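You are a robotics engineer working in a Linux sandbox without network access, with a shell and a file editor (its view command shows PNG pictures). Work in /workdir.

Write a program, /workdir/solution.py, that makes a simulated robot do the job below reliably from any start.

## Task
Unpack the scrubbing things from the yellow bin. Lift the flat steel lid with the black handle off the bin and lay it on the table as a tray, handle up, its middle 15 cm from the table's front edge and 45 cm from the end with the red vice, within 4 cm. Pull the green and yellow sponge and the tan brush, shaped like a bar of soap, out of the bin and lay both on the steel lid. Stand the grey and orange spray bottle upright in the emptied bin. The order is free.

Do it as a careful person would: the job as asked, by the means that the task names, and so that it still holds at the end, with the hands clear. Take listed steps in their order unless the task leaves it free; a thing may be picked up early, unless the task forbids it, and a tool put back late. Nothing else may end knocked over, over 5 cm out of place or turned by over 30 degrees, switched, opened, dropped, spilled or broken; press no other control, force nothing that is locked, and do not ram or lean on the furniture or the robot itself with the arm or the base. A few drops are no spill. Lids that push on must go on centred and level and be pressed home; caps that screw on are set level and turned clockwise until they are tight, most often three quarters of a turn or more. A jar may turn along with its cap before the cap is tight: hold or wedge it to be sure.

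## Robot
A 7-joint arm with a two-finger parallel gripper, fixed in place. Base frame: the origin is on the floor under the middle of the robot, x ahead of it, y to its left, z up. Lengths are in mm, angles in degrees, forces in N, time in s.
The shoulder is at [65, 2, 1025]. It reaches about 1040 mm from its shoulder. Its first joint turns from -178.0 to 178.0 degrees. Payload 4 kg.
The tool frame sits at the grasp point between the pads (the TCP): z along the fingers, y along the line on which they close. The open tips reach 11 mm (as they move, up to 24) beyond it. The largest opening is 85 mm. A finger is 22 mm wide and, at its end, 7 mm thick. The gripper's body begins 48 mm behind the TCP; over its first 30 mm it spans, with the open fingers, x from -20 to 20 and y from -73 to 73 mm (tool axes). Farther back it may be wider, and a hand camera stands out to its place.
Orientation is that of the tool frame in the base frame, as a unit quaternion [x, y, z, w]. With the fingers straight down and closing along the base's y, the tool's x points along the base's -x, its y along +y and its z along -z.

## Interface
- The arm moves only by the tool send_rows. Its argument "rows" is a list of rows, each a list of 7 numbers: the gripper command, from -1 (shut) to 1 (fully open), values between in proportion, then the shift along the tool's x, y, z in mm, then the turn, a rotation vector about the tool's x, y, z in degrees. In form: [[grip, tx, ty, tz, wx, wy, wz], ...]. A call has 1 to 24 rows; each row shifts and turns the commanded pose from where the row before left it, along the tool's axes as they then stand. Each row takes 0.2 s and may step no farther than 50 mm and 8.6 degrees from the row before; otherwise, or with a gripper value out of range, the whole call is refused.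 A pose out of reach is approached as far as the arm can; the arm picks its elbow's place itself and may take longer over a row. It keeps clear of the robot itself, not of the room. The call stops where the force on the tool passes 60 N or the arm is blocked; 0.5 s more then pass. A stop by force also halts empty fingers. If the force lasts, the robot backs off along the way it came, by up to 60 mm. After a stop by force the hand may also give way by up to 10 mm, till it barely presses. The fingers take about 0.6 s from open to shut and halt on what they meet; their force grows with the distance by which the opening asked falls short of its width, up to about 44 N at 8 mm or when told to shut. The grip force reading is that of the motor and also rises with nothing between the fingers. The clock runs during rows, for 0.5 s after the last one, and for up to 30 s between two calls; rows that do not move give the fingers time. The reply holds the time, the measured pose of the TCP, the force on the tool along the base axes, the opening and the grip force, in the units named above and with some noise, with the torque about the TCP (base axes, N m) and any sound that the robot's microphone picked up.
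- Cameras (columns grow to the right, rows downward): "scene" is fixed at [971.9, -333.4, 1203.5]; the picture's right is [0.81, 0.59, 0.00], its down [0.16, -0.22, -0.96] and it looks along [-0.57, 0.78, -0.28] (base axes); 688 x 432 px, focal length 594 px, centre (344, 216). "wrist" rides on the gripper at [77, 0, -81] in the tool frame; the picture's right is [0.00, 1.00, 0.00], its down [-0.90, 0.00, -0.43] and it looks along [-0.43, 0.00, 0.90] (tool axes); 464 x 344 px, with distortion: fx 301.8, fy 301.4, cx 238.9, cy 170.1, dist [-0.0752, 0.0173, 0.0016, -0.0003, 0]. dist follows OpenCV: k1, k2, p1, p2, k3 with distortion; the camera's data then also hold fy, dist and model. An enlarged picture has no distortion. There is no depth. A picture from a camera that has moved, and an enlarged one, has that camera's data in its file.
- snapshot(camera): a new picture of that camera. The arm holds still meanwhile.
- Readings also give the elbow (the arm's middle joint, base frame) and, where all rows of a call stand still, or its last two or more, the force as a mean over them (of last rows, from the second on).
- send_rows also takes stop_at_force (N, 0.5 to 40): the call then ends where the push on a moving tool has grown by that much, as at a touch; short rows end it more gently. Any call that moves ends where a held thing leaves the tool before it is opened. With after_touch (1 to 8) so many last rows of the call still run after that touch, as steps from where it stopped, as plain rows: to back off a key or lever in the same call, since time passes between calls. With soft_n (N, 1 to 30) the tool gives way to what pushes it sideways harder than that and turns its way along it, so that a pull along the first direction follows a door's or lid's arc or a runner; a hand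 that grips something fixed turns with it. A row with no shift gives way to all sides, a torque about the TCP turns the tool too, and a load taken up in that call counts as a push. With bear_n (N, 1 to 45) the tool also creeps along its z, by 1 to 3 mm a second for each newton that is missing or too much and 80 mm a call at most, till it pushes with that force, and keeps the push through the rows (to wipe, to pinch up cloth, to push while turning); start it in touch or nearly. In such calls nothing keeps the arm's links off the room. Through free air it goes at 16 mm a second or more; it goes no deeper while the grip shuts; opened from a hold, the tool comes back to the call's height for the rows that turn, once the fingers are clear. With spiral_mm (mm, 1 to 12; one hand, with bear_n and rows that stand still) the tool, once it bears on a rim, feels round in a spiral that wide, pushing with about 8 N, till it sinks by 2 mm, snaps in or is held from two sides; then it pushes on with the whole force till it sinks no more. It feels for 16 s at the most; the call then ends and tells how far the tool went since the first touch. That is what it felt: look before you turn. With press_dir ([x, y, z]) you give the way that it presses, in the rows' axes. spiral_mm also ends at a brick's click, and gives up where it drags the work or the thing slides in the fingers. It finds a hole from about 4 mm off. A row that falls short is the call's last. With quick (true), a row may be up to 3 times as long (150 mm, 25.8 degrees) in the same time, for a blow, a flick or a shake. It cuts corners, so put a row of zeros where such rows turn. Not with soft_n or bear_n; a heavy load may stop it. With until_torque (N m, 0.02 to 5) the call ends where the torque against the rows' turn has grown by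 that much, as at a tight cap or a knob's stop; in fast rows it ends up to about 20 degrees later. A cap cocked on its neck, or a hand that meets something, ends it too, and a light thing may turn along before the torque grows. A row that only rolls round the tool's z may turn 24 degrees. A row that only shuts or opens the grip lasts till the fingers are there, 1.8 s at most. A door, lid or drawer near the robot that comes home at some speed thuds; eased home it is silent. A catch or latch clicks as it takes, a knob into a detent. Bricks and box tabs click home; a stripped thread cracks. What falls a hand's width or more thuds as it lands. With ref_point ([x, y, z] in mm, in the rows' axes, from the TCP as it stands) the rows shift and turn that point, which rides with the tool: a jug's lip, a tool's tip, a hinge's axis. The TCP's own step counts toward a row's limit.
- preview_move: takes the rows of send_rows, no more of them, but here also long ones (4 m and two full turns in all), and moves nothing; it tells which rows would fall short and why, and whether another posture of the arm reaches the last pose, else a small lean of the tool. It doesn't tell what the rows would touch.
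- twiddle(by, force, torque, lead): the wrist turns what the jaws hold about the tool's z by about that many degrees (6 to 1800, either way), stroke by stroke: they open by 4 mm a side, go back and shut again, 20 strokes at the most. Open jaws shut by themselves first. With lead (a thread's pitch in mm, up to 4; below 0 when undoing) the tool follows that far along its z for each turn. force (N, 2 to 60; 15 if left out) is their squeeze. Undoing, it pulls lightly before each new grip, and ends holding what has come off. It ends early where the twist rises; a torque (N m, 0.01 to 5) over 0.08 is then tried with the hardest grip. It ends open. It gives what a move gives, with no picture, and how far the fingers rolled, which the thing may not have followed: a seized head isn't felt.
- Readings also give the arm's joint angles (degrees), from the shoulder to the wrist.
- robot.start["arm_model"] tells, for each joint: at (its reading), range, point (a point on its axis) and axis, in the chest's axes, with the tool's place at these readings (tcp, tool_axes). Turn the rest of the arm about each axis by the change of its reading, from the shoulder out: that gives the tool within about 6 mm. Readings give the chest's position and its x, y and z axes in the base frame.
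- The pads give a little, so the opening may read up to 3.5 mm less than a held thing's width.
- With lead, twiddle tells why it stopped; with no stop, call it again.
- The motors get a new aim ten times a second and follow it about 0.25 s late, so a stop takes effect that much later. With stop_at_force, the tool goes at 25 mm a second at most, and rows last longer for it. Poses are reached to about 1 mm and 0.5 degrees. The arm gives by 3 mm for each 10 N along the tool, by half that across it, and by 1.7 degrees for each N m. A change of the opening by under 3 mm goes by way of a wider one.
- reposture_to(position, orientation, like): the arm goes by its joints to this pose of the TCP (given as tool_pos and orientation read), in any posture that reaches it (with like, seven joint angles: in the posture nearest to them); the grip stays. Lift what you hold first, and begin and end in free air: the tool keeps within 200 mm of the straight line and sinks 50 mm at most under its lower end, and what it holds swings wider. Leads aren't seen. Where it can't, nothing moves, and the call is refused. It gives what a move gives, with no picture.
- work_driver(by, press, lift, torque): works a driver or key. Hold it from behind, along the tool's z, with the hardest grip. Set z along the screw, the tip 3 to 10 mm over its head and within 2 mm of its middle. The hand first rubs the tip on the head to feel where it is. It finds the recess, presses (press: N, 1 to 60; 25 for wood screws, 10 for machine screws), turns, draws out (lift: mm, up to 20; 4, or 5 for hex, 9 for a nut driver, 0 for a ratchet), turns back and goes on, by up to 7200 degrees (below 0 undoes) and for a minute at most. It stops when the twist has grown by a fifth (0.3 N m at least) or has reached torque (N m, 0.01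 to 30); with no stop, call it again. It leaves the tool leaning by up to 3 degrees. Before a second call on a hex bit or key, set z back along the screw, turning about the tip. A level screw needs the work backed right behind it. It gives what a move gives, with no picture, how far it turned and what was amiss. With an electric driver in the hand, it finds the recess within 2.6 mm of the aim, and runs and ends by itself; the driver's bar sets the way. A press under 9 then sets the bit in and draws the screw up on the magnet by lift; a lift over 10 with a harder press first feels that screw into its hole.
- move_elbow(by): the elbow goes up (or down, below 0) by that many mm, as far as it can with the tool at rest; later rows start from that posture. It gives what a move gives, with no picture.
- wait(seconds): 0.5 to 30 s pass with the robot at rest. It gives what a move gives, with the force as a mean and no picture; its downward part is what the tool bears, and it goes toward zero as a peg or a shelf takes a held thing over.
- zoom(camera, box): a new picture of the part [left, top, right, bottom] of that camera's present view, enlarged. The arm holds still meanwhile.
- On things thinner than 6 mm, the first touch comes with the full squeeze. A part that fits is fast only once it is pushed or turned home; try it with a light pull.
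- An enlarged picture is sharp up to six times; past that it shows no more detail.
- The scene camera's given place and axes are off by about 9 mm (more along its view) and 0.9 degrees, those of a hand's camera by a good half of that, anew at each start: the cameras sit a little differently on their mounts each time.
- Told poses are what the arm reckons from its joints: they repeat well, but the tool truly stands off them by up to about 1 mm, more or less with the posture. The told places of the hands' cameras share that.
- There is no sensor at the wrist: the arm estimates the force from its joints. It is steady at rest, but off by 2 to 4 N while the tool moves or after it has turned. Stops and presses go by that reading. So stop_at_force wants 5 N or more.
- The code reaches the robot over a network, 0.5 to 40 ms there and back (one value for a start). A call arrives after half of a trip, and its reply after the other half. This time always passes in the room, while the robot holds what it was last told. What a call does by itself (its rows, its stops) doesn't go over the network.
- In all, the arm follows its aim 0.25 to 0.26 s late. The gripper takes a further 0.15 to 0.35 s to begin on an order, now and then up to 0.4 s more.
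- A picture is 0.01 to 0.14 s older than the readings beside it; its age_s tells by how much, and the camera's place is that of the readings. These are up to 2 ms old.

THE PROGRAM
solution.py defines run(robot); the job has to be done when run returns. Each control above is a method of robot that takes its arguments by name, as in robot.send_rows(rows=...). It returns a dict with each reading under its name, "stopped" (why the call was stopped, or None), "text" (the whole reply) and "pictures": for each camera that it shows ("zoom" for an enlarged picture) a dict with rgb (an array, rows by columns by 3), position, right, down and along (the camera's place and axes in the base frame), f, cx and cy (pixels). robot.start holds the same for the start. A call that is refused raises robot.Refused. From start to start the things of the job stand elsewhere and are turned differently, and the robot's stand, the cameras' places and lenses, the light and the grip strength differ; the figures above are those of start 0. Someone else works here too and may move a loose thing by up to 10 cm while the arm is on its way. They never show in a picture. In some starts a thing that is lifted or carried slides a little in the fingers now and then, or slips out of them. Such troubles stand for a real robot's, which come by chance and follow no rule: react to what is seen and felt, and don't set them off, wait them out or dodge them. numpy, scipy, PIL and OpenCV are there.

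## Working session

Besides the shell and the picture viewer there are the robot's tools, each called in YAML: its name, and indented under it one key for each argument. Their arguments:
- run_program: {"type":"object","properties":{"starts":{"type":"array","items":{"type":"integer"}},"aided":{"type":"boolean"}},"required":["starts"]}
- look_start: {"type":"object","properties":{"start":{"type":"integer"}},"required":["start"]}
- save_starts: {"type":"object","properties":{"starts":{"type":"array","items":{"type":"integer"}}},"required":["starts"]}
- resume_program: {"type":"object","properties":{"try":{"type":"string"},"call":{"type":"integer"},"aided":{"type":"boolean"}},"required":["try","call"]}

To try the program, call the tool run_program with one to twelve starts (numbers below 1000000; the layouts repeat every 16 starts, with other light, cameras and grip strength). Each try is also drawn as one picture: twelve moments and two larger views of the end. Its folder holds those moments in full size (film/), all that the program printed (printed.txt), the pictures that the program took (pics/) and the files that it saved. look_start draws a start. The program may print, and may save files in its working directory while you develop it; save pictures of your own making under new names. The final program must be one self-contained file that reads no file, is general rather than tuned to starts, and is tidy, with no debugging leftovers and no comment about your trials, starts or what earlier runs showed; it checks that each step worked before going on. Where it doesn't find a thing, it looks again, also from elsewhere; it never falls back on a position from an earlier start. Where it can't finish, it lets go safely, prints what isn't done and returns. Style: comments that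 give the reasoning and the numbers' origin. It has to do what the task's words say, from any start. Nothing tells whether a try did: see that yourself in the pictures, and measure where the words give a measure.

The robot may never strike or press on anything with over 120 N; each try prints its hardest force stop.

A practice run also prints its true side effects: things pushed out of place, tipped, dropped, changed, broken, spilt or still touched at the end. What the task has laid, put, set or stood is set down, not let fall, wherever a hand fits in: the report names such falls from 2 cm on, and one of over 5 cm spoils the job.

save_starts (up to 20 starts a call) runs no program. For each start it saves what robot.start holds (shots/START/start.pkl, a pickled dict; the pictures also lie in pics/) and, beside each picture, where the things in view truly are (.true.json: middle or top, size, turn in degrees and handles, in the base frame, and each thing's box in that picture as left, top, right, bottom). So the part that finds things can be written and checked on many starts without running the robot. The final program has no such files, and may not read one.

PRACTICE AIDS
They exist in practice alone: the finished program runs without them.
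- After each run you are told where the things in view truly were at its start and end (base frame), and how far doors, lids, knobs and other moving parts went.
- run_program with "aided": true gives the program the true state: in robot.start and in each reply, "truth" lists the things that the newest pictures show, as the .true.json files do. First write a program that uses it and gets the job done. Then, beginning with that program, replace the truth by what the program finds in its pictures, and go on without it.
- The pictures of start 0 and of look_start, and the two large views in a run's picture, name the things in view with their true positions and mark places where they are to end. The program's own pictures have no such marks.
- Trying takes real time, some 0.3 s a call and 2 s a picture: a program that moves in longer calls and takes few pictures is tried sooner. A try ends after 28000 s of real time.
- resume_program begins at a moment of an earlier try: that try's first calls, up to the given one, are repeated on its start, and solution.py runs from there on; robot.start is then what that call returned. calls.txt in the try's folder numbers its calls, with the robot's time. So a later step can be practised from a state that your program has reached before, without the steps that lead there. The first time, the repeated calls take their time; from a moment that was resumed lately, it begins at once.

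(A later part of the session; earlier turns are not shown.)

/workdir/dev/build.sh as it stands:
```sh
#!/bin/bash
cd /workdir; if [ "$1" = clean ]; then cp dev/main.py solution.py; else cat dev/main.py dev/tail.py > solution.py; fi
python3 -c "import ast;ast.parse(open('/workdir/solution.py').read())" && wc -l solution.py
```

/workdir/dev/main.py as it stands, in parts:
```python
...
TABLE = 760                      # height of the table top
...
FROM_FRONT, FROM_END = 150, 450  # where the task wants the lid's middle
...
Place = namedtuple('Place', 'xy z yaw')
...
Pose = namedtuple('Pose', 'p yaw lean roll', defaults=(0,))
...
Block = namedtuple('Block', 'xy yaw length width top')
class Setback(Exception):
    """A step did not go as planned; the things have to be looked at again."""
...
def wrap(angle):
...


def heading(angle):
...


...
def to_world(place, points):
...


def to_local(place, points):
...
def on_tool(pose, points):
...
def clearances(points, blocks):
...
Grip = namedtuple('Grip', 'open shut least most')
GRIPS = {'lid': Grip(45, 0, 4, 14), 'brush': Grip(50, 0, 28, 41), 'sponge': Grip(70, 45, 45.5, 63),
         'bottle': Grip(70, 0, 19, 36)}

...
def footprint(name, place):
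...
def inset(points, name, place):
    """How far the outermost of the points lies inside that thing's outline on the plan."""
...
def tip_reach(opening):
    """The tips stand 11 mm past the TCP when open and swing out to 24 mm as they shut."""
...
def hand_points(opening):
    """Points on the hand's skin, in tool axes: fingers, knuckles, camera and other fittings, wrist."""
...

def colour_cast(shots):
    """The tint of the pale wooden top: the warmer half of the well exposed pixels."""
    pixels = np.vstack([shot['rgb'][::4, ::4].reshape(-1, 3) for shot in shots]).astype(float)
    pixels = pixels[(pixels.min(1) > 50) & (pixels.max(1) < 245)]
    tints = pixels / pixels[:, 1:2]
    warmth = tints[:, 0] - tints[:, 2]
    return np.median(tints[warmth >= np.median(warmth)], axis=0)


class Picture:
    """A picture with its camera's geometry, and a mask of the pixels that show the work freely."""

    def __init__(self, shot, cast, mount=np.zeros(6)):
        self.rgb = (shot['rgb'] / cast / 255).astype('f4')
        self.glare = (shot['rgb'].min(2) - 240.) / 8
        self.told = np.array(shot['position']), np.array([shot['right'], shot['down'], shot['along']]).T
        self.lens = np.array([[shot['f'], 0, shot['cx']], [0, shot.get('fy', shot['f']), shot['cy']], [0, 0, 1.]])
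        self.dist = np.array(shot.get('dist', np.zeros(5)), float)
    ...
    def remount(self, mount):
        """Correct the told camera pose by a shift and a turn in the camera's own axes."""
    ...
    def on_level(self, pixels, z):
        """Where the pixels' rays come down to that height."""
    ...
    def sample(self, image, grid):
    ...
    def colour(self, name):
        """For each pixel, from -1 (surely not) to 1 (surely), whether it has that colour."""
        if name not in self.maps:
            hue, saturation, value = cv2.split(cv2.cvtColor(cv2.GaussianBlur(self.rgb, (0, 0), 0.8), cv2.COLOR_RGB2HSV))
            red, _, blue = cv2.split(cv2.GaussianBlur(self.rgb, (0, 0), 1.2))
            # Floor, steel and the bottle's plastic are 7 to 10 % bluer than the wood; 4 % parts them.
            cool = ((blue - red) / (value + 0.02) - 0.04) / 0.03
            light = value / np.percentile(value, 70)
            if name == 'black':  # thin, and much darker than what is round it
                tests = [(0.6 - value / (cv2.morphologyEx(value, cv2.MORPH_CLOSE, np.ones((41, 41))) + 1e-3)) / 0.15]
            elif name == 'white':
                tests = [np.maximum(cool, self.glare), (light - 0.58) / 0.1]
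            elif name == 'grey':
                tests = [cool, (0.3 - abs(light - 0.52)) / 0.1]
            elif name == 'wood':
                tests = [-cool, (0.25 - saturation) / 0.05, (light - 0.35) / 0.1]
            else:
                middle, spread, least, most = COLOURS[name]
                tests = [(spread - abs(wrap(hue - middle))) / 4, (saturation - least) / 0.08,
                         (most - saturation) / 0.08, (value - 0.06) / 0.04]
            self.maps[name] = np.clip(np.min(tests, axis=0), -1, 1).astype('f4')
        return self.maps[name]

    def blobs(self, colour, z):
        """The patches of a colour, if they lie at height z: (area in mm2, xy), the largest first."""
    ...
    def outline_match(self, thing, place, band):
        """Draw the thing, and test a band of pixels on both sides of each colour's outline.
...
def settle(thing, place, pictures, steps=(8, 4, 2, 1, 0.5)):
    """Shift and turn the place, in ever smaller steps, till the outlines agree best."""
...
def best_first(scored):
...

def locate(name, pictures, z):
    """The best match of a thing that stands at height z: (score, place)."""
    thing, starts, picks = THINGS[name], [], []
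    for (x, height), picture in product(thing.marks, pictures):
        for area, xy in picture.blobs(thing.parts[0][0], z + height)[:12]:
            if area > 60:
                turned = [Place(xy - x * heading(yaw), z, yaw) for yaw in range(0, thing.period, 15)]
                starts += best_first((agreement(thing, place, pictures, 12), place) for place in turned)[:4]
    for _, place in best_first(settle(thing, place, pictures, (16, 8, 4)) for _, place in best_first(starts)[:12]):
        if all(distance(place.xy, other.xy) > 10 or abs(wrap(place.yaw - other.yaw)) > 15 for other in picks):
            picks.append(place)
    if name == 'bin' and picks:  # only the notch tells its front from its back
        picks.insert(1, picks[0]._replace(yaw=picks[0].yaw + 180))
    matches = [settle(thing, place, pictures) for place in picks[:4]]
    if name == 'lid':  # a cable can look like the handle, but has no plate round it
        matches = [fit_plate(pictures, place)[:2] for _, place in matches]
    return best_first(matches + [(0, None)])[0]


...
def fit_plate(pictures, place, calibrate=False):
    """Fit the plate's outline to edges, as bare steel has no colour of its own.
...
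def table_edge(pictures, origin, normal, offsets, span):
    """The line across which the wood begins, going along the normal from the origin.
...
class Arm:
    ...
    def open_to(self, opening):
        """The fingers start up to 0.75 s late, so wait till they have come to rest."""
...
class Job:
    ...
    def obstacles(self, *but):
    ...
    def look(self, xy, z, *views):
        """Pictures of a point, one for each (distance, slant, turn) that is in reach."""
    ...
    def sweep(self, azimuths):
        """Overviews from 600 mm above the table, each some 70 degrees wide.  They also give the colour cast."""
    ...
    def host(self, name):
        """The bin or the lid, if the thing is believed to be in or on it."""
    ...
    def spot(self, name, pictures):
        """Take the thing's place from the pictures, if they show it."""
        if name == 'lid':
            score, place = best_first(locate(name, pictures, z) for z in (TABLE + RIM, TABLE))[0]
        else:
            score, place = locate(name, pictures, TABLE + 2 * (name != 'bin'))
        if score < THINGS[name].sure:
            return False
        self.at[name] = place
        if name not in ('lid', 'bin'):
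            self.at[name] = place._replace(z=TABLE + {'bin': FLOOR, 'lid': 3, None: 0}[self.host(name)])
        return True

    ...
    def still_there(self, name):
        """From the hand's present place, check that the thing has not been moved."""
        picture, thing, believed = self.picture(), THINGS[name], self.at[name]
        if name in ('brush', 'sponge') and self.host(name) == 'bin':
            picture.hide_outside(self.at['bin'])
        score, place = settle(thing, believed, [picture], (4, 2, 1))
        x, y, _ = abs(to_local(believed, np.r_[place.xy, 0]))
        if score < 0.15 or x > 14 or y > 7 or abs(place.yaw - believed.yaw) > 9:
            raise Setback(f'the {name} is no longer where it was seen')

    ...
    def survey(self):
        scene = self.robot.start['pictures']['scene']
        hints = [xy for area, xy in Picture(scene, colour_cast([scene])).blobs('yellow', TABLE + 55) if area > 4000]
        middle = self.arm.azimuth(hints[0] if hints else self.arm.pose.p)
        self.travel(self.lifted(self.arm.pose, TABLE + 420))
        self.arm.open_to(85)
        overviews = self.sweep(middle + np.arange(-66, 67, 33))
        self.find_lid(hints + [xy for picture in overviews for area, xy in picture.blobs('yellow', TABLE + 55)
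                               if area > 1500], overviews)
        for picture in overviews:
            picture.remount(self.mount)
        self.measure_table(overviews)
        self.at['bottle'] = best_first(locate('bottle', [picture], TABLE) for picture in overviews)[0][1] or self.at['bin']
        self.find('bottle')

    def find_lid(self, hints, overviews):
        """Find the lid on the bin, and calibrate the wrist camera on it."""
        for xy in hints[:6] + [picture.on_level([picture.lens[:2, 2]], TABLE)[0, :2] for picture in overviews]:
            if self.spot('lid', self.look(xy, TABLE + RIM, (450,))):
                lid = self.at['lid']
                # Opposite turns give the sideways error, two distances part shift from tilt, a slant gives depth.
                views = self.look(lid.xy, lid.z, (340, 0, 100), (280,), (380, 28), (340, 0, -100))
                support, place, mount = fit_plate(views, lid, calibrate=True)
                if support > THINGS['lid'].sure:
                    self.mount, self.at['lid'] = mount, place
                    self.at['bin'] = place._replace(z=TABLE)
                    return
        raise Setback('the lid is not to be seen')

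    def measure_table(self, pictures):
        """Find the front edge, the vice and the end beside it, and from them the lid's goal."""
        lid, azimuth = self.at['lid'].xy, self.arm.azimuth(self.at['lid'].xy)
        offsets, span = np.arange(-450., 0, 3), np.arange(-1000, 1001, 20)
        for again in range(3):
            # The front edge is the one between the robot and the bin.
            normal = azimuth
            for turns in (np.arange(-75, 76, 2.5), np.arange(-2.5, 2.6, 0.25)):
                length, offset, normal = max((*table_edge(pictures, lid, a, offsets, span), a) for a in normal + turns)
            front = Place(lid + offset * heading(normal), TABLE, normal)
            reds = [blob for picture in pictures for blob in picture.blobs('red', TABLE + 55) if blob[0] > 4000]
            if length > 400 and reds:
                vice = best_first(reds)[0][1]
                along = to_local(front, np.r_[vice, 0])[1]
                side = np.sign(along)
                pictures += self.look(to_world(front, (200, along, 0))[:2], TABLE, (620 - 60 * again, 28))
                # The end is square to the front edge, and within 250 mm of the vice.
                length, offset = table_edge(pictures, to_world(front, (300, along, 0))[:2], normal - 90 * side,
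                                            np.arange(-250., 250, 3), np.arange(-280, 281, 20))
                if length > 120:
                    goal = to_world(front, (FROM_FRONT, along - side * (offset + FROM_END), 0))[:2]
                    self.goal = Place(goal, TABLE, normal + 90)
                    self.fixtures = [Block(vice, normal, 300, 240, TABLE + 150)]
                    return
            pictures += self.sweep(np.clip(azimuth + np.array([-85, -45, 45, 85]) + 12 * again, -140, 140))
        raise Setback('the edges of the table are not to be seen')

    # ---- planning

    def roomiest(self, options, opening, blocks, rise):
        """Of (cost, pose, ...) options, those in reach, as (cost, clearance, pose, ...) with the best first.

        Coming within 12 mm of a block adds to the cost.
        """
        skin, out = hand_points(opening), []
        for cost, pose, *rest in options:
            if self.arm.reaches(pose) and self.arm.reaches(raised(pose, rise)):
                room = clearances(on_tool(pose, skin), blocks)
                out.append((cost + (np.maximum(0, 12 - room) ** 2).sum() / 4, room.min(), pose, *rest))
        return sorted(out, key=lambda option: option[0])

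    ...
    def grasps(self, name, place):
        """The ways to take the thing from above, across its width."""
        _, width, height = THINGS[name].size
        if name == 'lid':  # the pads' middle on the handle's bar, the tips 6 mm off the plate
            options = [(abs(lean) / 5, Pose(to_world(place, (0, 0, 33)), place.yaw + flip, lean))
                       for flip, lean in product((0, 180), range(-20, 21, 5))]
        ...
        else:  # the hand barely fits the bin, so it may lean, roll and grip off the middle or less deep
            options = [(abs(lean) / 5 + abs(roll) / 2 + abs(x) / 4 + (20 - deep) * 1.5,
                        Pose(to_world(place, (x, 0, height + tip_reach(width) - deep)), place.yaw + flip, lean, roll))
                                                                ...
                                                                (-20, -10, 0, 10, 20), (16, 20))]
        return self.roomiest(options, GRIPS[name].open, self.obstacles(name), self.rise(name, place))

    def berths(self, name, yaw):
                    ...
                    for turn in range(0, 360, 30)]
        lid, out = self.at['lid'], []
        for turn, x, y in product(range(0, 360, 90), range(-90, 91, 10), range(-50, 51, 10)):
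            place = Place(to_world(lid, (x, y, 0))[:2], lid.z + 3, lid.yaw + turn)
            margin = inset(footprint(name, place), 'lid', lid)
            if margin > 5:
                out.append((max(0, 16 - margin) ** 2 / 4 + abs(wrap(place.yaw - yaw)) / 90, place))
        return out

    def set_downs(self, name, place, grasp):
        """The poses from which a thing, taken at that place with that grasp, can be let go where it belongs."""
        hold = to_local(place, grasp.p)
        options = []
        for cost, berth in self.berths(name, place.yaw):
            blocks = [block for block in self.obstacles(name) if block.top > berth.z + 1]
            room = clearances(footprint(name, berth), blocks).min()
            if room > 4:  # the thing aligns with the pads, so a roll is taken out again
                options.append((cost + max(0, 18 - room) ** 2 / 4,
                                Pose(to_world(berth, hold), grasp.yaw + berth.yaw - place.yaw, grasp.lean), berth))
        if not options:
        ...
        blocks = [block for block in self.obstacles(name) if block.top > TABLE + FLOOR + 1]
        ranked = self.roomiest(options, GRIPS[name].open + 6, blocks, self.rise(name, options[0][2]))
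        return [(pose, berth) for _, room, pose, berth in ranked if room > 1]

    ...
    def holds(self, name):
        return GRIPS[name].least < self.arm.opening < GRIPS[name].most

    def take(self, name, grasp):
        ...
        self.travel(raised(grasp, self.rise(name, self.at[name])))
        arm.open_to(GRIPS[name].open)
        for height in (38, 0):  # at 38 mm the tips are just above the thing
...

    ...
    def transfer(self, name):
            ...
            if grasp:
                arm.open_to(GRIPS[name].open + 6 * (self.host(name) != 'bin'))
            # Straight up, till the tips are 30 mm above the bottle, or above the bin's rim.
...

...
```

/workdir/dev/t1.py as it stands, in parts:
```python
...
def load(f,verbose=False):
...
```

```bash
cd /workdir; python3 - <<'E'
s=open('dev/main.py').read()
def rep(a,b,n=1):
    global s
    assert s.count(a)==n,(s.count(a),a)
    s=s.replace(a,b)
def between(a,b,new):
    global s
    i=s.index(a); j=s.index(b,i); s=s[:i]+new+s[j:]
rep("""GRIPS = {'lid': Grip(45, 0, 4, 14), 'brush': Grip(50, 0, 28, 41), 'sponge': Grip(70, 45, 45.5, 63),
         'bottle': Grip(70, 0, 19, 36)}""","""GRIPS = {'lid': Grip(45, 0, 4, 14), 'brush': Grip(52, 0, 28, 41), 'sponge': Grip(76, 38, 30, 63),
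         'bottle': Grip(70, 0, 19, 36)}""")
rep("return GRIPS[name].least < self.arm.opening < GRIPS[name].most","return GRIPS[name].least < self.arm.opening < GRIPS[name].most and self.arm.state['finger_force'] > 1.5")
between("def colour_cast","class Picture",'''def colour_cast(shots):
    """The tint of the pale wooden top: the near-grey pixels fall into two groups, and it is the warmer."""
    pixels = np.vstack([cv2.blur(shot['rgb'], (5, 5))[::5, ::5].reshape(-1, 3) for shot in shots]).astype(float)
    pixels = pixels[(pixels.min(1) > 60) & (pixels.max(1) < 245)]
    tints = pixels / pixels[:, 1:2]
    tints = tints[abs(tints - np.median(tints, axis=0)).max(1) < 0.08]
    warmth = tints[:, 0] - tints[:, 2]
    split = warmth.mean()
    for _ in range(8):
        split = (np.median(warmth[warmth >= split]) + np.median(warmth[warmth <= split])) / 2
    return np.median(tints[warmth >= split], axis=0)


''')
rep("""                tests = [(0.6 - value / (cv2.morphologyEx(value, cv2.MORPH_CLOSE, np.ones((41, 41))) + 1e-3)) / 0.15]""",
"""                around = cv2.morphologyEx(value, cv2.MORPH_CLOSE, np.ones((41, 41)))
                tests = [(0.6 - value / (around + 1e-3)) / 0.15, -self.colour('green')]""")
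rep("def locate(name, pictures, z):\n    \"\"\"The best match of a thing that stands at height z: (score, place).\"\"\"",
    "def locate(name, pictures, z, believed=None):\n    \"\"\"The best match of a thing that stands at height z: (score, place).\"\"\"")
between("    matches = [settle(thing, place, pictures) for place in picks[:4]]","    return best_first(matches","""    also = [believed._replace(z=z)] if believed else []
    if name == 'lid':  # a cable can look like the handle, but has no plate round it
        matches = [fit_plate(pictures, place)[:2] for place in picks[:4] + also]
    else:
        matches = [settle(thing, place, pictures) for place in picks[:4] + also]
""")
rep("locate(name, pictures, z) for z in","locate(name, pictures, z, self.at.get(name)) for z in")
rep("locate(name, pictures, TABLE + 2 * (name != 'bin'))","locate(name, pictures, TABLE + 2 * (name != 'bin'), self.at.get(name))")
rep("""        score, place = settle(thing, believed, [picture], (4, 2, 1))
""","""        _, in_view, whole = picture.outline_match(thing, believed, 6)
        if in_view < 0.25 * whole:  # too little shows to tell; the guarded move and the grip will
            return
        score, place = settle(thing, believed, [picture], (4, 2, 1))
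""")
rep("""        self.find_lid(hints + [xy for picture in overviews for area, xy in picture.blobs('yellow', TABLE + 55)
                               if area > 1500], overviews)
        for picture in overviews:
            picture.remount(self.mount)
        self.measure_table(overviews)
""","""        hints += [xy for picture in overviews for area, xy in picture.blobs('yellow', TABLE + 55) if area > 1500]
        views = self.find_lid(hints[:6] + [picture.on_level(picture.lens[:2, 2], TABLE)[0, :2] for picture in overviews])
        for picture in overviews:
            picture.remount(self.mount)
        self.measure_table(overviews + views)
""")
between("    def find_lid(","            if self.spot('lid'",'''    def find_lid(self, hints):
        """Find the lid on the bin, and calibrate the wrist camera on it.  Returns the pictures used for that."""
        for xy in hints:
''')
rep("""                    self.at['bin'] = place._replace(z=TABLE)
                    return
""","""                    self.at['bin'] = place._replace(z=TABLE)
                    return views
""")
between("    def measure_table(","    # ---- planning",'''    def front_edge(self, pictures, normals):
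        """The edge between the robot and the bin: the length seen, and a place on it that heads into the table."""
        lid, offsets, span = self.at['lid'].xy, np.arange(-450., 0, 3), np.arange(-1000, 1001, 20)
        length, offset, normal = max((*table_edge(pictures, lid, a, offsets, span), a) for a in normals)
        return length, Place(lid + offset * heading(normal), TABLE, normal)

    def measure_table(self, pictures):
        """Find the front edge, the vice and the end beside it, and from them the lid's goal."""
        azimuth = self.arm.azimuth(self.at['lid'].xy)
        for again in range(3):
            length, front = self.front_edge(pictures, azimuth + np.arange(-75, 76, 2.5))
            reds = [blob for picture in pictures for blob in picture.blobs('red', TABLE + 55) if blob[0] > 4000]
            if length > 400 and reds:
                vice = best_first(reds)[0][1]
                self.fixtures = [Block(vice, front.yaw, 300, 240, TABLE + 150)]
                along = to_local(front, np.r_[vice, 0])[1]
                side = np.sign(along)
                for back, view in ((FROM_END - 50, (450,)), (0, (620 - 60 * again, 28))):
                    pictures += self.look(to_world(front, (200, along - side * back, 0))[:2], TABLE, view)
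                # From before the table its front face shows too, and makes the edge seem 15 mm nearer.
                above = [picture for picture in pictures if to_local(front, picture.p)[0] > 20]
                length, front = self.front_edge(above or pictures, front.yaw + np.arange(-3, 3.1, 0.25))
                # The end is square to the front edge, and within 250 mm of the vice.
                depth, offset = table_edge(pictures, to_world(front, (300, along, 0))[:2], front.yaw - 90 * side,
                                           np.arange(-250., 250, 3), np.arange(-280, 281, 20))
                if length > 300 and depth > 120:
                    goal = to_world(front, (FROM_FRONT, along - side * (offset + FROM_END), 0))[:2]
                    self.goal = Place(goal, TABLE, front.yaw + 90)
                    return
            pictures += self.sweep(np.clip(azimuth + np.array([-85, -45, 45, 85]) + 12 * again, -140, 140))
        raise Setback('the edges of the table are not to be seen')

''')
rep("(np.maximum(0, 12 - room) ** 2).sum() / 4","(np.maximum(0, 10 - room) ** 2).sum() / 4"); rep("Coming within 12 mm","Coming within 10 mm")
between("            options = [(abs(lean) / 5 + abs(roll) / 2","        return self.roomiest(options, GRIPS[name].open, self.obstacles(name), self.rise","""            options = []
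            for flip, lean, roll, x, deep in product((0, 180), (-20, -10, -5, 0, 5, 10, 15, 20), range(-12, 13, 4),
                                                     (-20, -10, -5, 0, 5, 10, 20), (15, 20)):
                pose = Pose(to_world(place, (x, 0, height - deep)), place.yaw + flip, lean, roll)
                options.append((abs(lean) / 5 + abs(roll) / 2 + x * x / 20 + 20 - deep,
                                pose._replace(p=on_tool(pose, np.array([0, 0, -tip_reach(width)])))))
""")
between("        lid, out = self.at['lid'], []","    def set_downs",'''        lid, out = self.at['lid'], []
        for turn, x, y in product(range(0, 360, 90), range(-90, 91, 15), (-52, -40, -25, 0, 25, 40, 52)):
            place = Place(to_world(lid, (x, y, 0))[:2], lid.z + 3, lid.yaw + turn)
            margin = inset(footprint(name, place), 'lid', lid)
            if margin > 5:  # the brush goes beside the handle, which leaves both ends for the sponge
                out.append((max(0, 14 - margin) ** 2 / 4 + abs(wrap(place.yaw - yaw)) / 90
                            + abs(x) / 5 * (name == 'brush'), place))
        return out

''')
rep("GRIPS[name].open + 6, blocks","GRIPS[name].open, blocks")
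rep("arm.open_to(GRIPS[name].open + 6 * (self.host(name) != 'bin'))","arm.open_to(GRIPS[name].open)")
open('dev/main.py','w').write(s)
E
cat > tmp/g.py <<'E'
import sys,pickle,time; sys.path.insert(0,'dev')
from main import *
np.set_printoptions(precision=1,suppress=True,linewidth=200)
class R: start=pickle.load(open('shots/0/start.pkl','rb'))
j=Job(R)
for xy,yaw,goal in (((478,400),-56,(226,693)),((307,456),-137,(155,622)),((524,394),137,(226,622)),((407,494),-36,(261,658)),((378,322),32,(261,728))):
  b=Place(np.array(xy,float),760,yaw); j.at={'bin':b,'lid':Place(np.array(goal,float),760,135)}
  j.at['sponge']=Place(to_world(b,(45,0,0))[:2],764,yaw+90); j.at['brush']=Place(to_world(b,(-57,0,0))[:2],764,yaw)
  for n in ('brush','sponge'):
    s=j.at[n]; t0=time.time()
    c,room,p=j.grasps(n,s)[0]; d=j.set_downs(n,s,p)
    print(n,round(c,1),round(room,1),to_local(s,p.p),p[1:],clearances(on_tool(p,hand_points(GRIPS[n].open)),j.obstacles(n))[:6],d and (to_local(j.at['lid'],np.r_[d[0][1].xy,760]),wrap(d[0][1].yaw-135)),round(time.time()-t0,1))
    if d: j.at[n]=d[0][1]
for r in ('011_start0','011_start8'):
    D=pickle.load(open(f'runs/{r}/log.pkl','rb')); L=D['log']; c=colour_cast([l['pic'] for l in L[:5]])
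    t=np.array(L[5]['truth']['bath lid']['centre'][:2]); g=np.array([[(*(t+(-200-k,200+k)),760) for k in range(0,100,5)]],float)
    v=np.median(Picture(L[3]['pic'],np.ones(3)).sample(cv2.blur(L[3]['pic']['rgb'],(5,5)),g)[0],0)
    print(np.round(D['cast'],3).tolist(),np.round(c,3).tolist(),np.round(v/v[1],3).tolist())
E
python3 tmp/g.py
```

```text
brush 25.1 3.0 [ 0.   0.  36.3] (124, 0, 0) [  3.    3.  120.4 120.4   8.4 123.6] (array([ 0., 52.,  0.]), -180) 1.1
sponge 25.6 4.4 [ 8.4  2.5 35.1] (34, 5, -8) [ 4.4 15.5 37.4 46.3 63.2  6.6] (array([-90., -25.,   0.]), -90) 0.6
brush 25.1 3.0 [ 0.   0.  36.3] (43, 0, 0) [  3.    3.  120.4 120.4   8.4 123.6] (array([ -0., -52.,   0.]), 0) 0.7
sponge 25.6 4.4 [-8.4  2.5 35.1] (133, 5, 8) [15.5  4.4 46.3 37.4 63.2  6.6] (array([90., 25.,  0.]), -90) 1.1
brush 25.1 3.0 [ 0.   0.  36.3] (317, 0, 0) [  3.    3.  120.4 120.4   8.4 123.6] (array([ -0., -52.,   0.]), 0) 1.0
sponge 25.6 4.4 [-8.4  2.5 35.1] (407, 5, 8) [15.5  4.4 46.3 37.4 63.2  6.6] (array([90., 25.,  0.]), -90) 0.6
brush 25.1 3.0 [ 0.   0.  36.3] (144, 0, 0) [  3.    3.  120.4 120.4   8.4 123.6] (array([ 0., 52.,  0.]), -180) 1.1
sponge 25.6 4.4 [ 8.4  2.5 35.1] (54, 5, -8) [ 4.4 15.5 37.4 46.3 63.2  6.6] [] 0.6
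brush 27.1 3.0 [ 3.9  0.  36. ] (32, -10, 0) [ 3.   3.  68.6 68.6  8.5 70. ] (array([ 0., 52.,  0.]), -180) 0.7
sponge 25.6 4.4 [-8.4  2.5 35.1] (302, 5, 8) [15.5  4.4 46.3 37.4 63.2  6.6] (array([-90.,   0.,   0.]), 90) 0.8
[0.985, 1.0, 0.965] [0.987, 1.0, 0.962] [0.99, 1.0, 0.955]
[0.981, 1.0, 0.979] [0.982, 1.0, 0.977] [0.982, 1.0, 0.976]
```

```bash
cd /workdir && ls && ls dev runs && cat dev/build.sh && cat dev/tail.py && wc dev/main.py
```

```text
dev
pics
runs
shots
solution.py
start0
tmp
dev:
a1.py
base.py
build.sh
e1.py
e2.py
e3.py
main.py
mont.py
p1.py
sh.py
t1.py
tail.py
v1.py

runs:
002_start1
003_start0
004_start0
005_start7
006_start0
007_start0
008_start1
008_start2
008_start3
008_start4
008_start5
008_start6
009_start1
010_start1
011_start0
011_start8
#!/bin/bash
cd /workdir; if [ "$1" = clean ]; then cp dev/main.py solution.py; else cat dev/main.py dev/tail.py > solution.py; fi
python3 -c "import ast;ast.parse(open('/workdir/solution.py').read())" && wc -l solution.py


# ======================= development logging (not part of the final program)
import pickle, sys, time, traceback
_run = run
TN = {'lid': 'bath lid', 'brush': 'parts brush', 'bottle': 'degreaser spray', 'bin': 'parts bin', 'sponge': 'sponge'}
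class Spy:
    def __init__(s, robot):
        s.r = robot; s.start = robot.start; s.Refused = robot.Refused; s.truth = {}; s.log = []; s.n = 0; s.last = robot.start; s.note(robot.start)
    def note(s, r):
        for t in r.get('truth') or []:
            old = s.truth.get(t['name']); s.truth[t['name']] = t
            if old and t['name'] in TN.values() and (np.abs(np.subtract(old['centre'], t['centre'])).max() > 1 or old.get('tilt') != t.get('tilt')):
                print('      truth', t['name'], old['centre'], '->', t['centre'], t.get('yaw'), t.get('tilt'), 'rel', np.round(np.subtract(t['centre'], s.last['tool_pos'])))
    def who(s): return '/'.join(f.name for f in traceback.extract_stack()[:-2] if f.name not in ('_run_module_as_main', '_run_code', 'survey', 'in_place', 'close_look', 'transfer', 'run', '<module>', 'work', 'send', 'move', 'go', 'inner', 'picture', 'searches'))[-60:]
    def send_rows(s, **k):
        r = s.last = s.r.send_rows(**k); s.n += 1
        print('  #%d t=%.1f' % (s.n, r['time_s']), s.who(), r['tool_pos'], 'F', r['contact_force'], 'w', r['gripper_width'], r['finger_force'], np.round(r['joint angles']).astype(int), r['stopped'] or '', r.get('sound') or r.get('sounds') or '')
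        s.note(r); return r
    def snapshot(s, **k):
        r = s.r.snapshot(**k); s.n += 1; s.note(r)
        print('  #%d pic %d' % (s.n, len(s.log)), s.who())
        s.log.append(dict(name=str(len(s.log)), who=s.who(), pic=r['pictures'][k['camera']], last={a: v for a, v in s.last.items() if a not in ('pictures', 'truth')}, truth=dict(s.truth)))
        return r
def _trace(name, show):
    f = globals()[name]
    def inner(*a, **k):
        r = f(*a, **k); show(a, k, r); return r
    globals()[name] = inner
def run(robot):
    real = sys.stdout; sys.stdout = open('out.txt', 'w', buffering=1); np.set_printoptions(precision=1, suppress=True, linewidth=200)
    spy = Spy(robot); jobs = []
    def loc(a, k, r):
        t = spy.truth.get(TN[a[0]])
        print('    locate', a[0], a[2], '%.2f' % r[0], r[1] and (r[1].xy, round(float(r[1].yaw), 1)), 'true', t and (t['centre'], t.get('yaw')))
    _trace('locate', loc)
    _trace('settle', lambda a, k, r: a[3:] == ((4, 2, 1),) and print('    still %.2f' % r[0], to_local(a[1], np.r_[r[1].xy, a[1].z]), round(float(r[1].yaw - a[1].yaw), 1)))
    _trace('fit_plate', lambda a, k, r: k and print('    calibrate %.2f' % r[0], r[1], np.array2string(r[2], precision=2)))
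    init = Job.__init__
    def inner(self, r): init(self, r); jobs.append(self)
    Job.__init__ = inner
    try: _run(spy)
    except Exception: traceback.print_exc(file=sys.stdout)
    finally:
        j = jobs[0]; T = spy.truth
        g = np.array(T['vice jaw']['centre'][:2]) + (361, -148) if 'vice jaw' in T else None
        print('GOAL', j.goal, 'true', g)
        pickle.dump(dict(log=spy.log, cast=j.cast, mount=j.mount, scene=robot.start['pictures']['scene']), open('log.pkl', 'wb'))
        sys.stdout = real
        print(''.join(l for l in open('out.txt') if not l.startswith('  '))[-700:])
  988  6701 51689 dev/main.py
```

```bash
cd /workdir && sed -n 1,420p dev/main.py
```

```text
"""Unpack the yellow bin: lid onto the table, brush and sponge onto the lid, bottle into the bin.

The work goes in rounds.  Each round looks at the things afresh and moves the first one that
is not where it belongs, so the same look checks the step before and notices whatever has
slipped or been moved.  Lengths are in mm, angles in degrees, forces in N.
"""
from collections import Counter, namedtuple
from itertools import product

import cv2
import numpy as np
from scipy.optimize import least_squares
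from scipy.spatial.transform import Rotation

UP = np.array([0., 0., 1.])
TABLE = 760                      # height of the table top
RIM, FLOOR = 125, 4              # heights of the bin's rim and of its inner floor
FROM_FRONT, FROM_END = 150, 450  # where the task wants the lid's middle

# Where a thing stands: its origin on the plan, the height of its foot, the heading of its x axis.
Place = namedtuple('Place', 'xy z yaw')
# A tool pose: the TCP, the heading of the tool's x, the fingers' lean toward it, their roll about it.
Pose = namedtuple('Pose', 'p yaw lean roll', defaults=(0,))
# An obstacle: an upright column on a rectangle.
Block = namedtuple('Block', 'xy yaw length width top')


class Setback(Exception):
    """A step did not go as planned; the things have to be looked at again."""


# ---------------------------------------------------------------- geometry

def wrap(angle):
    return (angle + 180) % 360 - 180


def heading(angle):
    return np.array([np.cos(np.radians(angle)), np.sin(np.radians(angle))])


def bearing(vector):
    return np.degrees(np.arctan2(vector[1], vector[0]))


def distance(a, b):
    return np.linalg.norm(np.subtract(a, b))


def spin(yaw):
    c, s = heading(yaw)
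    return np.array([[c, -s, 0], [s, c, 0], [0, 0, 1]])


def to_world(place, points):
    return np.asarray(points) @ spin(place.yaw).T + (*place.xy, place.z)


def to_local(place, points):
    return (np.asarray(points) - (*place.xy, place.z)) @ spin(place.yaw)


def tool_axes(pose):
    return Rotation.from_euler('ZXY', [pose.yaw, 180 + pose.roll, pose.lean], degrees=True).as_matrix()


def on_tool(pose, points):
    return pose.p + points @ tool_axes(pose).T


def raised(pose, by):
    return pose._replace(p=pose.p + by * UP)


def polyline(corners, step=6):
    corners = np.array(corners, float)
    return np.vstack([np.linspace(a, b, int(distance(a, b) / step) + 2) for a, b in zip(corners, corners[1:])])


def prism(x0, x1, width, z0, z1, radius=0, y=0):
    """The corners of an upright box whose standing edges are rounded."""
    arc = radius * np.array([heading(a) for a in range(0, 360, 30)])
    plan = np.vstack([(x, y + side * (width / 2 - radius)) + arc
                      for x in (x0 + radius, x1 - radius) for side in (-1, 1)])
    plan = cv2.convexHull(plan.astype('f4'))[:, 0]
    return np.vstack([np.c_[plan, np.full(len(plan), z)] for z in (z0, z1)])


def gaps(points, block):
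    """How far each point is from the block; below 0 inside it."""
    out = abs((points[..., :2] - block.xy) @ spin(block.yaw)[:2, :2]) - (block.length / 2, block.width / 2)
    x, y, z = out[..., 0], out[..., 1], points[..., 2] - block.top
    outside = np.sqrt(np.maximum(x, 0) ** 2 + np.maximum(y, 0) ** 2 + np.maximum(z, 0) ** 2)
    return outside + np.minimum(np.maximum(np.maximum(x, y), z), 0)


def clearances(points, blocks):
    return np.array([gaps(points, block).min() for block in blocks] or [1e3])


# ---------------------------------------------------------------- the things and the hand

# size:    length, width and height of what it stands on and takes up
# columns: its solid parts, as (x, y, length, width, height)
# parts:   its coloured parts, as convex solids; the first colour is the one to search for
# marks:   (x, z) of the spots of that colour, from which a search starts
# period:  the turn after which it looks the same
# sure:    the outline agreement (1 is perfect) from which a match is believed
# All sizes are the things' own, in their own axes.
Thing = namedtuple('Thing', 'size columns parts marks period sure')
THINGS = {
    'lid': Thing((262, 168, 3), [(0, 0, 262, 168, 3), (0, 0, 86, 10, 31)],
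                 [('black', prism(-38, 38, 9, 22, 30, 4)), ('black', prism(-44, -34, 9, 3, 25, 4)),
                  ('black', prism(34, 44, 9, 3, 25, 4))], [(0, 22)], 180, 0.6),
    # x points to the low front wall; the back wall has a ledge that juts inward.
    'bin': Thing((235, 150, RIM), [(0, 73, 235, 4, RIM), (0, -73, 235, 4, RIM), (114, 68, 5, 14, RIM),
                                   (114, -68, 5, 14, RIM), (-109, 0, 17, 150, RIM), (114, 0, 7, 150, 69)],
                 [('yellow', prism(-113, 115, 144, 0, 69)), ('yellow', prism(-118, -101, 148, 69, RIM)),
                  ('yellow', prism(-118, 117, 4, 69, RIM, y=72)), ('yellow', prism(-118, 117, 4, 69, RIM, y=-72))],
                 [(0, 100)], 360, 0.5),
    'brush': Thing((95, 36, 34), [(0, 0, 95, 36, 34)], [('tan', prism(-47, 47, 35, 20, 32, 12))],
                   [(0, 28)], 180, 0.5),
    'sponge': Thing((90, 60, 32), [(0, 0, 90, 60, 32)], [('green', prism(-45, 45, 60, 25, 31, 8))],
                    [(0, 28)], 180, 0.5),
    # The origin is on the neck's axis and x points along the nozzle.  Parts: collar, nozzle,
    # trigger, head, shoulder.
    'bottle': Thing((86, 52, 225), [(0, 0, 86, 52, 125), (9, 0, 96, 34, 225)],
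                    [('orange', prism(-17, 17, 34, 163, 183, 16)), ('orange', prism(42, 56, 17, 203, 221)),
                     ('orange', prism(35, 43, 10, 160, 196)),
                     ('white', np.vstack([prism(-38, 30, 24, 195, 212, 3), prism(-28, 42, 24, 203, 224, 3)])),
                     ('grey', np.vstack([prism(-41, 41, 51, 73, 88, 25), prism(-14, 14, 28, 140, 145, 13)]))],
                    [(49, 215), (0, 173)], 360, 0.25),
}
# How each is held: the opening on the way to it, the opening asked when shut, the least and the most that the
# opening reads with it in the grip.  The pads give by up to 3.5 mm, and the sponge is squeezed by a quarter.
Grip = namedtuple('Grip', 'open shut least most')
GRIPS = {'lid': Grip(45, 0, 4, 14), 'brush': Grip(52, 0, 28, 41), 'sponge': Grip(76, 38, 30, 63),
         'bottle': Grip(70, 0, 19, 36)}


def columns(name, place):
    return [Block(to_world(place, (x, y, 0))[:2], place.yaw, length, width, place.z + height)
            for x, y, length, width, height in THINGS[name].columns]


def footprint(name, place):
    x, y = np.array(THINGS[name].size[:2]) / 2
    return to_world(place, polyline([(x, y, 0), (x, -y, 0), (-x, -y, 0), (-x, y, 0), (x, y, 0)], 10))


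def inset(points, name, place):
    """How far the outermost of the points lies inside that thing's outline on the plan."""
    return (np.array(THINGS[name].size[:2]) / 2 - abs(to_local(place, points)[..., :2])).min()


def tip_reach(opening):
    """The tips stand 11 mm past the TCP when open and swing out to 24 mm as they shut."""
    return 24 - 13 * (opening / 85) ** 2.4


def hand_points(opening):
    """Points on the hand's skin, in tool axes: fingers, knuckles, camera and other fittings, wrist."""
    tip, half = tip_reach(opening), opening / 2
    finger = polyline([(half, tip), (half + 7, tip), (half + 13, tip - 20), (half + 13, tip - 36)])
    knuckles = polyline([(half + 13, tip - 36), (half + 31, tip - 42), (68, -78), (68, -88)])
    fittings = [(13, [(38, -112), (66, -91), (90, -80), (99, -104)]), (18, [(-36, -82), (-56, -82), (-56, -122)]),
                (45, [(38, -140), (76, -140), (76, -165)])]
    points = [(x, y, z) for x in (-11, 0, 11) for y, z in finger]
    points += [(x, y, z) for x in (-18, 0, 18) for y, z in knuckles]
    points += [(x, y, z) for y, outline in fittings for x, z in polyline(outline)]
    points += [(*heading(a) * (39 if z > -170 else 47), z) for z in range(-100, -320, -35) for a in range(0, 181, 30)]
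    return np.vstack([points, np.multiply(points, (1, -1, 1))])


def finger_solids(opening):
    """Convex solids that enclose, with 4 mm to spare, what the wrist camera sees of the fingers."""
    tip, half = tip_reach(opening) + 4, opening / 2 - 4
    finger = [(half, tip), (half + 15, tip), (half + 21, tip - 24), (half + 21, tip - 46), (half, tip - 46)]
    knuckle = [(half, tip - 38), (half + 39, tip - 40), (72, -70), (8, -70)]
    return [np.array([(x, side * y, z) for x in (-depth, depth) for y, z in outline])
            for side in (-1, 1) for depth, outline in ((15, finger), (22, knuckle))]


# ---------------------------------------------------------------- seeing

# Hue, its spread, least and most saturation, once the table top is balanced to grey.  The brush
# has a hue of about 31, the bottle's plastic 35 and the bin 46; the limits lie halfway between.
COLOURS = {'yellow': (54, 15.5, 0.2, 2), 'tan': (26, 12, 0.16, 0.64), 'orange': (28, 13, 0.42, 2),
           'green': (135, 45, 0.2, 2), 'red': (0, 14, 0.42, 2)}


def colour_cast(shots):
    """The tint of the pale wooden top: the near-grey pixels fall into two groups, and it is the warmer."""
    pixels = np.vstack([cv2.blur(shot['rgb'], (5, 5))[::5, ::5].reshape(-1, 3) for shot in shots]).astype(float)
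    pixels = pixels[(pixels.min(1) > 60) & (pixels.max(1) < 245)]
    tints = pixels / pixels[:, 1:2]
    tints = tints[abs(tints - np.median(tints, axis=0)).max(1) < 0.08]
    warmth = tints[:, 0] - tints[:, 2]
    split = warmth.mean()
    for _ in range(8):
        split = (np.median(warmth[warmth >= split]) + np.median(warmth[warmth <= split])) / 2
    return np.median(tints[warmth >= split], axis=0)


class Picture:
    """A picture with its camera's geometry, and a mask of the pixels that show the work freely."""

    def __init__(self, shot, cast, mount=np.zeros(6)):
        self.rgb = (shot['rgb'] / cast / 255).astype('f4')
        self.glare = (shot['rgb'].min(2) - 240.) / 8
        self.told = np.array(shot['position']), np.array([shot['right'], shot['down'], shot['along']]).T
        self.lens = np.array([[shot['f'], 0, shot['cx']], [0, shot.get('fy', shot['f']), shot['cy']], [0, 0, 1.]])
        self.dist = np.array(shot.get('dist', np.zeros(5)), float)
        self.free = np.ones(self.rgb.shape[:2], 'f4')
        self.maps = {}
        self.remount(mount)

    def remount(self, mount):
        """Correct the told camera pose by a shift and a turn in the camera's own axes."""
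        p, axes = self.told
        self.p = p + axes @ mount[:3]
        self.axes = axes @ Rotation.from_rotvec(mount[3:], degrees=True).as_matrix()

    def project(self, points):
        q = (points - self.p) @ self.axes
        # The lens model holds near the picture only; points far off it are just kept outside.
        x, y = (np.clip(q[..., i] / np.maximum(q[..., 2], 1), -1.6, 1.6) for i in (0, 1))
        k1, k2, p1, p2, k3 = self.dist
        r = x * x + y * y
        gain = 1 + r * (k1 + r * (k2 + r * k3)) + 2 * (p1 * y + p2 * x)
        return np.stack([x * gain + p2 * r, y * gain + p1 * r], -1) * self.lens.diagonal()[:2] + self.lens[:2, 2]

    def on_level(self, pixels, z):
        """Where the pixels' rays come down to that height."""
        flat = cv2.undistortPoints(np.array(pixels, float).reshape(-1, 1, 2), self.lens, self.dist)[:, 0]
        rays = np.c_[flat, np.ones(len(flat))] @ self.axes.T
        return self.p + rays * (z - self.p[2]) / np.minimum(rays[:, 2:], -1e-3)

    def sample(self, image, grid):
        return cv2.remap(image, self.project(grid).astype('f4'), None, cv2.INTER_LINEAR)

    def hide(self, solid):
        cv2.fillConvexPoly(self.free, cv2.convexHull(self.project(solid).astype('i4')), 0)

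    def hide_outside(self, bin_place):
        """Keep only what is seen through the bin's top, or over its low front wall."""
        if self.p[2] > bin_place.z + RIM + 5:
            pixels = np.indices(self.free.shape)[::-1].reshape(2, -1).T
            x, y, _ = to_local(bin_place, self.on_level(pixels, bin_place.z + RIM)).T
            self.free *= ((x > -98) & (abs(y) < 68)).reshape(self.free.shape)

    def colour(self, name):
        """For each pixel, from -1 (surely not) to 1 (surely), whether it has that colour."""
        if name not in self.maps:
            hue, saturation, value = cv2.split(cv2.cvtColor(cv2.GaussianBlur(self.rgb, (0, 0), 0.8), cv2.COLOR_RGB2HSV))
            red, _, blue = cv2.split(cv2.GaussianBlur(self.rgb, (0, 0), 1.2))
            # Floor, steel and the bottle's plastic are 7 to 10 % bluer than the wood; 4 % parts them.
            cool = ((blue - red) / (value + 0.02) - 0.04) / 0.03
            light = value / np.percentile(value, 70)
            if name == 'black':  # thin, and much darker than what is round it
                around = cv2.morphologyEx(value, cv2.MORPH_CLOSE, np.ones((41, 41)))
                tests = [(0.6 - value / (around + 1e-3)) / 0.15, -self.colour('green')]
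            elif name == 'white':
                tests = [np.maximum(cool, self.glare), (light - 0.58) / 0.1]
            elif name == 'grey':
                tests = [cool, (0.3 - abs(light - 0.52)) / 0.1]
            elif name == 'wood':
                tests = [-cool, (0.25 - saturation) / 0.05, (light - 0.35) / 0.1]
            else:
                middle, spread, least, most = COLOURS[name]
                tests = [(spread - abs(wrap(hue - middle))) / 4, (saturation - least) / 0.08,
                         (most - saturation) / 0.08, (value - 0.06) / 0.04]
            self.maps[name] = np.clip(np.min(tests, axis=0), -1, 1).astype('f4')
        return self.maps[name]

    def blobs(self, colour, z):
        """The patches of a colour, if they lie at height z: (area in mm2, xy), the largest first."""
        count, _, stats, middles = cv2.connectedComponentsWithStats((self.colour(colour) * self.free > 0).astype('u1'))
        if count < 2:
            return []
        points = self.on_level(middles[1:], z)
        areas = stats[1:, cv2.CC_STAT_AREA] * ((points - self.p) @ self.axes[:, 2] / self.lens[0, 0]) ** 2
        return [(areas[i], points[i, :2]) for i in np.argsort(-areas) if distance(points[i], self.p) < 2500]

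    def outline_match(self, thing, place, band):
        """Draw the thing, and test a band of pixels on both sides of each colour's outline.

        Returns the weight that agrees less that which does not, the weight in view, and all of it.
        """
        solids = sorted(((colour, to_world(place, points)) for colour, points in thing.parts),
                        key=lambda solid: -distance(solid[1].mean(0), self.p))
        drawn = [(colour, self.project(points)) for colour, points in solids]
        pixels = np.vstack([points for _, points in drawn]).astype(int)
        low, high = pixels.min(0) - 2 * band, pixels.max(0) + 2 * band
        if (high < 0).any() or (low > self.free.shape[::-1]).any():
            return np.zeros(3)
        hulls = [(colour, cv2.convexHull(((points - low) * 16).astype('i4'))) for colour, points in drawn]

        def crop(image):
            return cv2.warpAffine(image, np.c_[np.eye(2), -low], tuple(high - low), flags=cv2.INTER_NEAREST)

        total, free = np.zeros(3), crop(self.free)
        for wanted in {colour for colour, _ in hulls}:
            mask = np.zeros(free.shape, 'u1')
            for colour, hull in hulls:
                cv2.fillConvexPoly(mask, hull, 255 * (colour == wanted), cv2.LINE_AA, 4)
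            mask = mask.astype('f4') / 255
            weight = mask - cv2.blur(mask, (2 * band + 1, 2 * band + 1))
            total += (weight * free * crop(self.colour(wanted))).sum(), abs(weight * free).sum(), abs(weight).sum()
        return total


def agreement(thing, place, pictures, band=6):
    """How well the outlines agree, up to 1.  A match that is partly hidden counts for less."""
    match, in_view, whole = np.sum([picture.outline_match(thing, place, band) for picture in pictures], axis=0)
    return match / (np.sqrt(in_view * whole) + 10)


def settle(thing, place, pictures, steps=(8, 4, 2, 1, 0.5)):
    """Shift and turn the place, in ever smaller steps, till the outlines agree best."""
    lever = max(abs(points[:, 0]).max() for _, points in thing.parts)
    for step in steps:
        band = int(max(6, 1.5 * step))
        best = agreement(thing, place, pictures, band)
        for _ in range(12):
            tries = [place._replace(xy=place.xy + step * heading(place.yaw + a)) for a in range(0, 360, 90)]
            tries += [place._replace(yaw=place.yaw + np.degrees(side * step / lever)) for side in (-1, 1)]
            scores = [agreement(thing, tried, pictures, band) for tried in tries]
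            if max(scores) <= best:
                break
            best, place = max(scores), tries[np.argmax(scores)]
    return best, place


def best_first(scored):
    return sorted(scored, key=lambda entry: -entry[0])


def locate(name, pictures, z, believed=None):
    """The best match of a thing that stands at height z: (score, place)."""
    thing, starts, picks = THINGS[name], [], []
    for (x, height), picture in product(thing.marks, pictures):
        for area, xy in picture.blobs(thing.parts[0][0], z + height)[:12]:
            if area > 60:
                turned = [Place(xy - x * heading(yaw), z, yaw) for yaw in range(0, thing.period, 15)]
                starts += best_first((agreement(thing, place, pictures, 12), place) for place in turned)[:4]
    for _, place in best_first(settle(thing, place, pictures, (16, 8, 4)) for _, place in best_first(starts)[:12]):
        if all(distance(place.xy, other.xy) > 10 or abs(wrap(place.yaw - other.yaw)) > 15 for other in picks):
            picks.append(place)
    if name == 'bin' and picks:  # only the notch tells its front from its back
        picks.insert(1, picks[0]._replace(yaw=picks[0].yaw + 180))
    also = [believed._replace(z=z)] if believed else []
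    if name == 'lid':  # a cable can look like the handle, but has no plate round it
        matches = [fit_plate(pictures, place)[:2] for place in picks[:4] + also]
    else:
        matches = [settle(thing, place, pictures) for place in picks[:4] + also]
    return best_first(matches + [(0, None)])[0]


def plate_rim(place, grown=0):
    """Points along the edge of the lid's plate, and their outward normals."""
    length, width, thickness = THINGS['lid'].size
    points, normals = [], []
    for side in (-1, 1):
        for x in np.arange(8 - length / 2, length / 2 - 7, 6):
            points.append((x, side * (width / 2 + grown), thickness))
            normals.append((0, side, 0))
        for y in np.arange(6 - width / 2, width / 2 - 5, 6):
            points.append((side * (length / 2 + grown), y, thickness))
            normals.append((side, 0, 0))
    return to_world(place, points), np.array(normals) @ spin(place.yaw).T


def rim_edges(picture, place, reach):
    """The sharpest change of tone within reach of each rim point: its pixel, which points have one, which show."""
    points, normals = plate_rim(place)
    lines = points[:, None] + np.arange(-reach - 1, reach + 1.1, 0.5)[:, None] * normals[:, None]
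    tones = np.mean([picture.sample(picture.rgb, lines + k * np.cross(UP, normals)[:, None]) for k in (-2, 0, 2)], 0)
    jumps = np.linalg.norm(tones[:, 4:] - tones[:, :-4], axis=2)
    sharpest = jumps.argmax(1)
    showing = picture.sample(picture.free, lines).min(1) > 0.99
    found = showing & (jumps.max(1) > 0.025) & (sharpest > 0) & (sharpest < jumps.shape[1] - 1)
    return picture.project(lines[np.arange(len(lines)), sharpest + 2])[found], found, showing


def fit_plate(pictures, place, calibrate=False):
    """Fit the plate's outline to edges, as bare steel has no colour of its own.

    With calibrate, the camera's mount is fitted too: its error moves with the hand and the lid
    does not, so views from several sides tell the two apart.
    Returns the share of the visible rim that has an edge within 1.5 mm, the place and the mount.
    """
    # Unknowns: x, y, yaw, how much blur widens the plate, and the mount, which is about 5 mm and
    # half a degree off in all.
    spread = np.array([20, 20, 10, 1] + [3, 3, 4, 0.3, 0.3, 0.3] * calibrate)
    guess = np.r_[place.xy, place.yaw, np.zeros(len(spread) - 3)]

    def misses(x):
        points, normals = plate_rim(Place(x[:2], place.z, x[2]), x[3])
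        out = []
        for picture, (pixels, found, _) in zip(pictures, edges):
            if calibrate:
                picture.remount(x[4:])
            if found.any():
                out += list(((picture.on_level(pixels, points[0, 2]) - points[found]) * normals[found]).sum(1))
        return np.array(out)

    fit = guess
    for reach in (12, 6, 3):
        edges = [rim_edges(picture, Place(fit[:2], place.z, fit[2]), reach) for picture in pictures]
        cap = reach / 4  # so that stray edges have little say
        fit = least_squares(lambda x: np.r_[cap * np.tanh(misses(x) / cap) / 1.3, (x - guess) / spread], fit).x
        close = (abs(misses(fit)) < 1.5).sum()
    showing = sum(edge[2].sum() for edge in edges)
    return close / max(showing, 80), Place(fit[:2], place.z, fit[2]), fit[4:]


def table_edge(pictures, origin, normal, offsets, span):
    """The line across which the wood begins, going along the normal from the origin.
```

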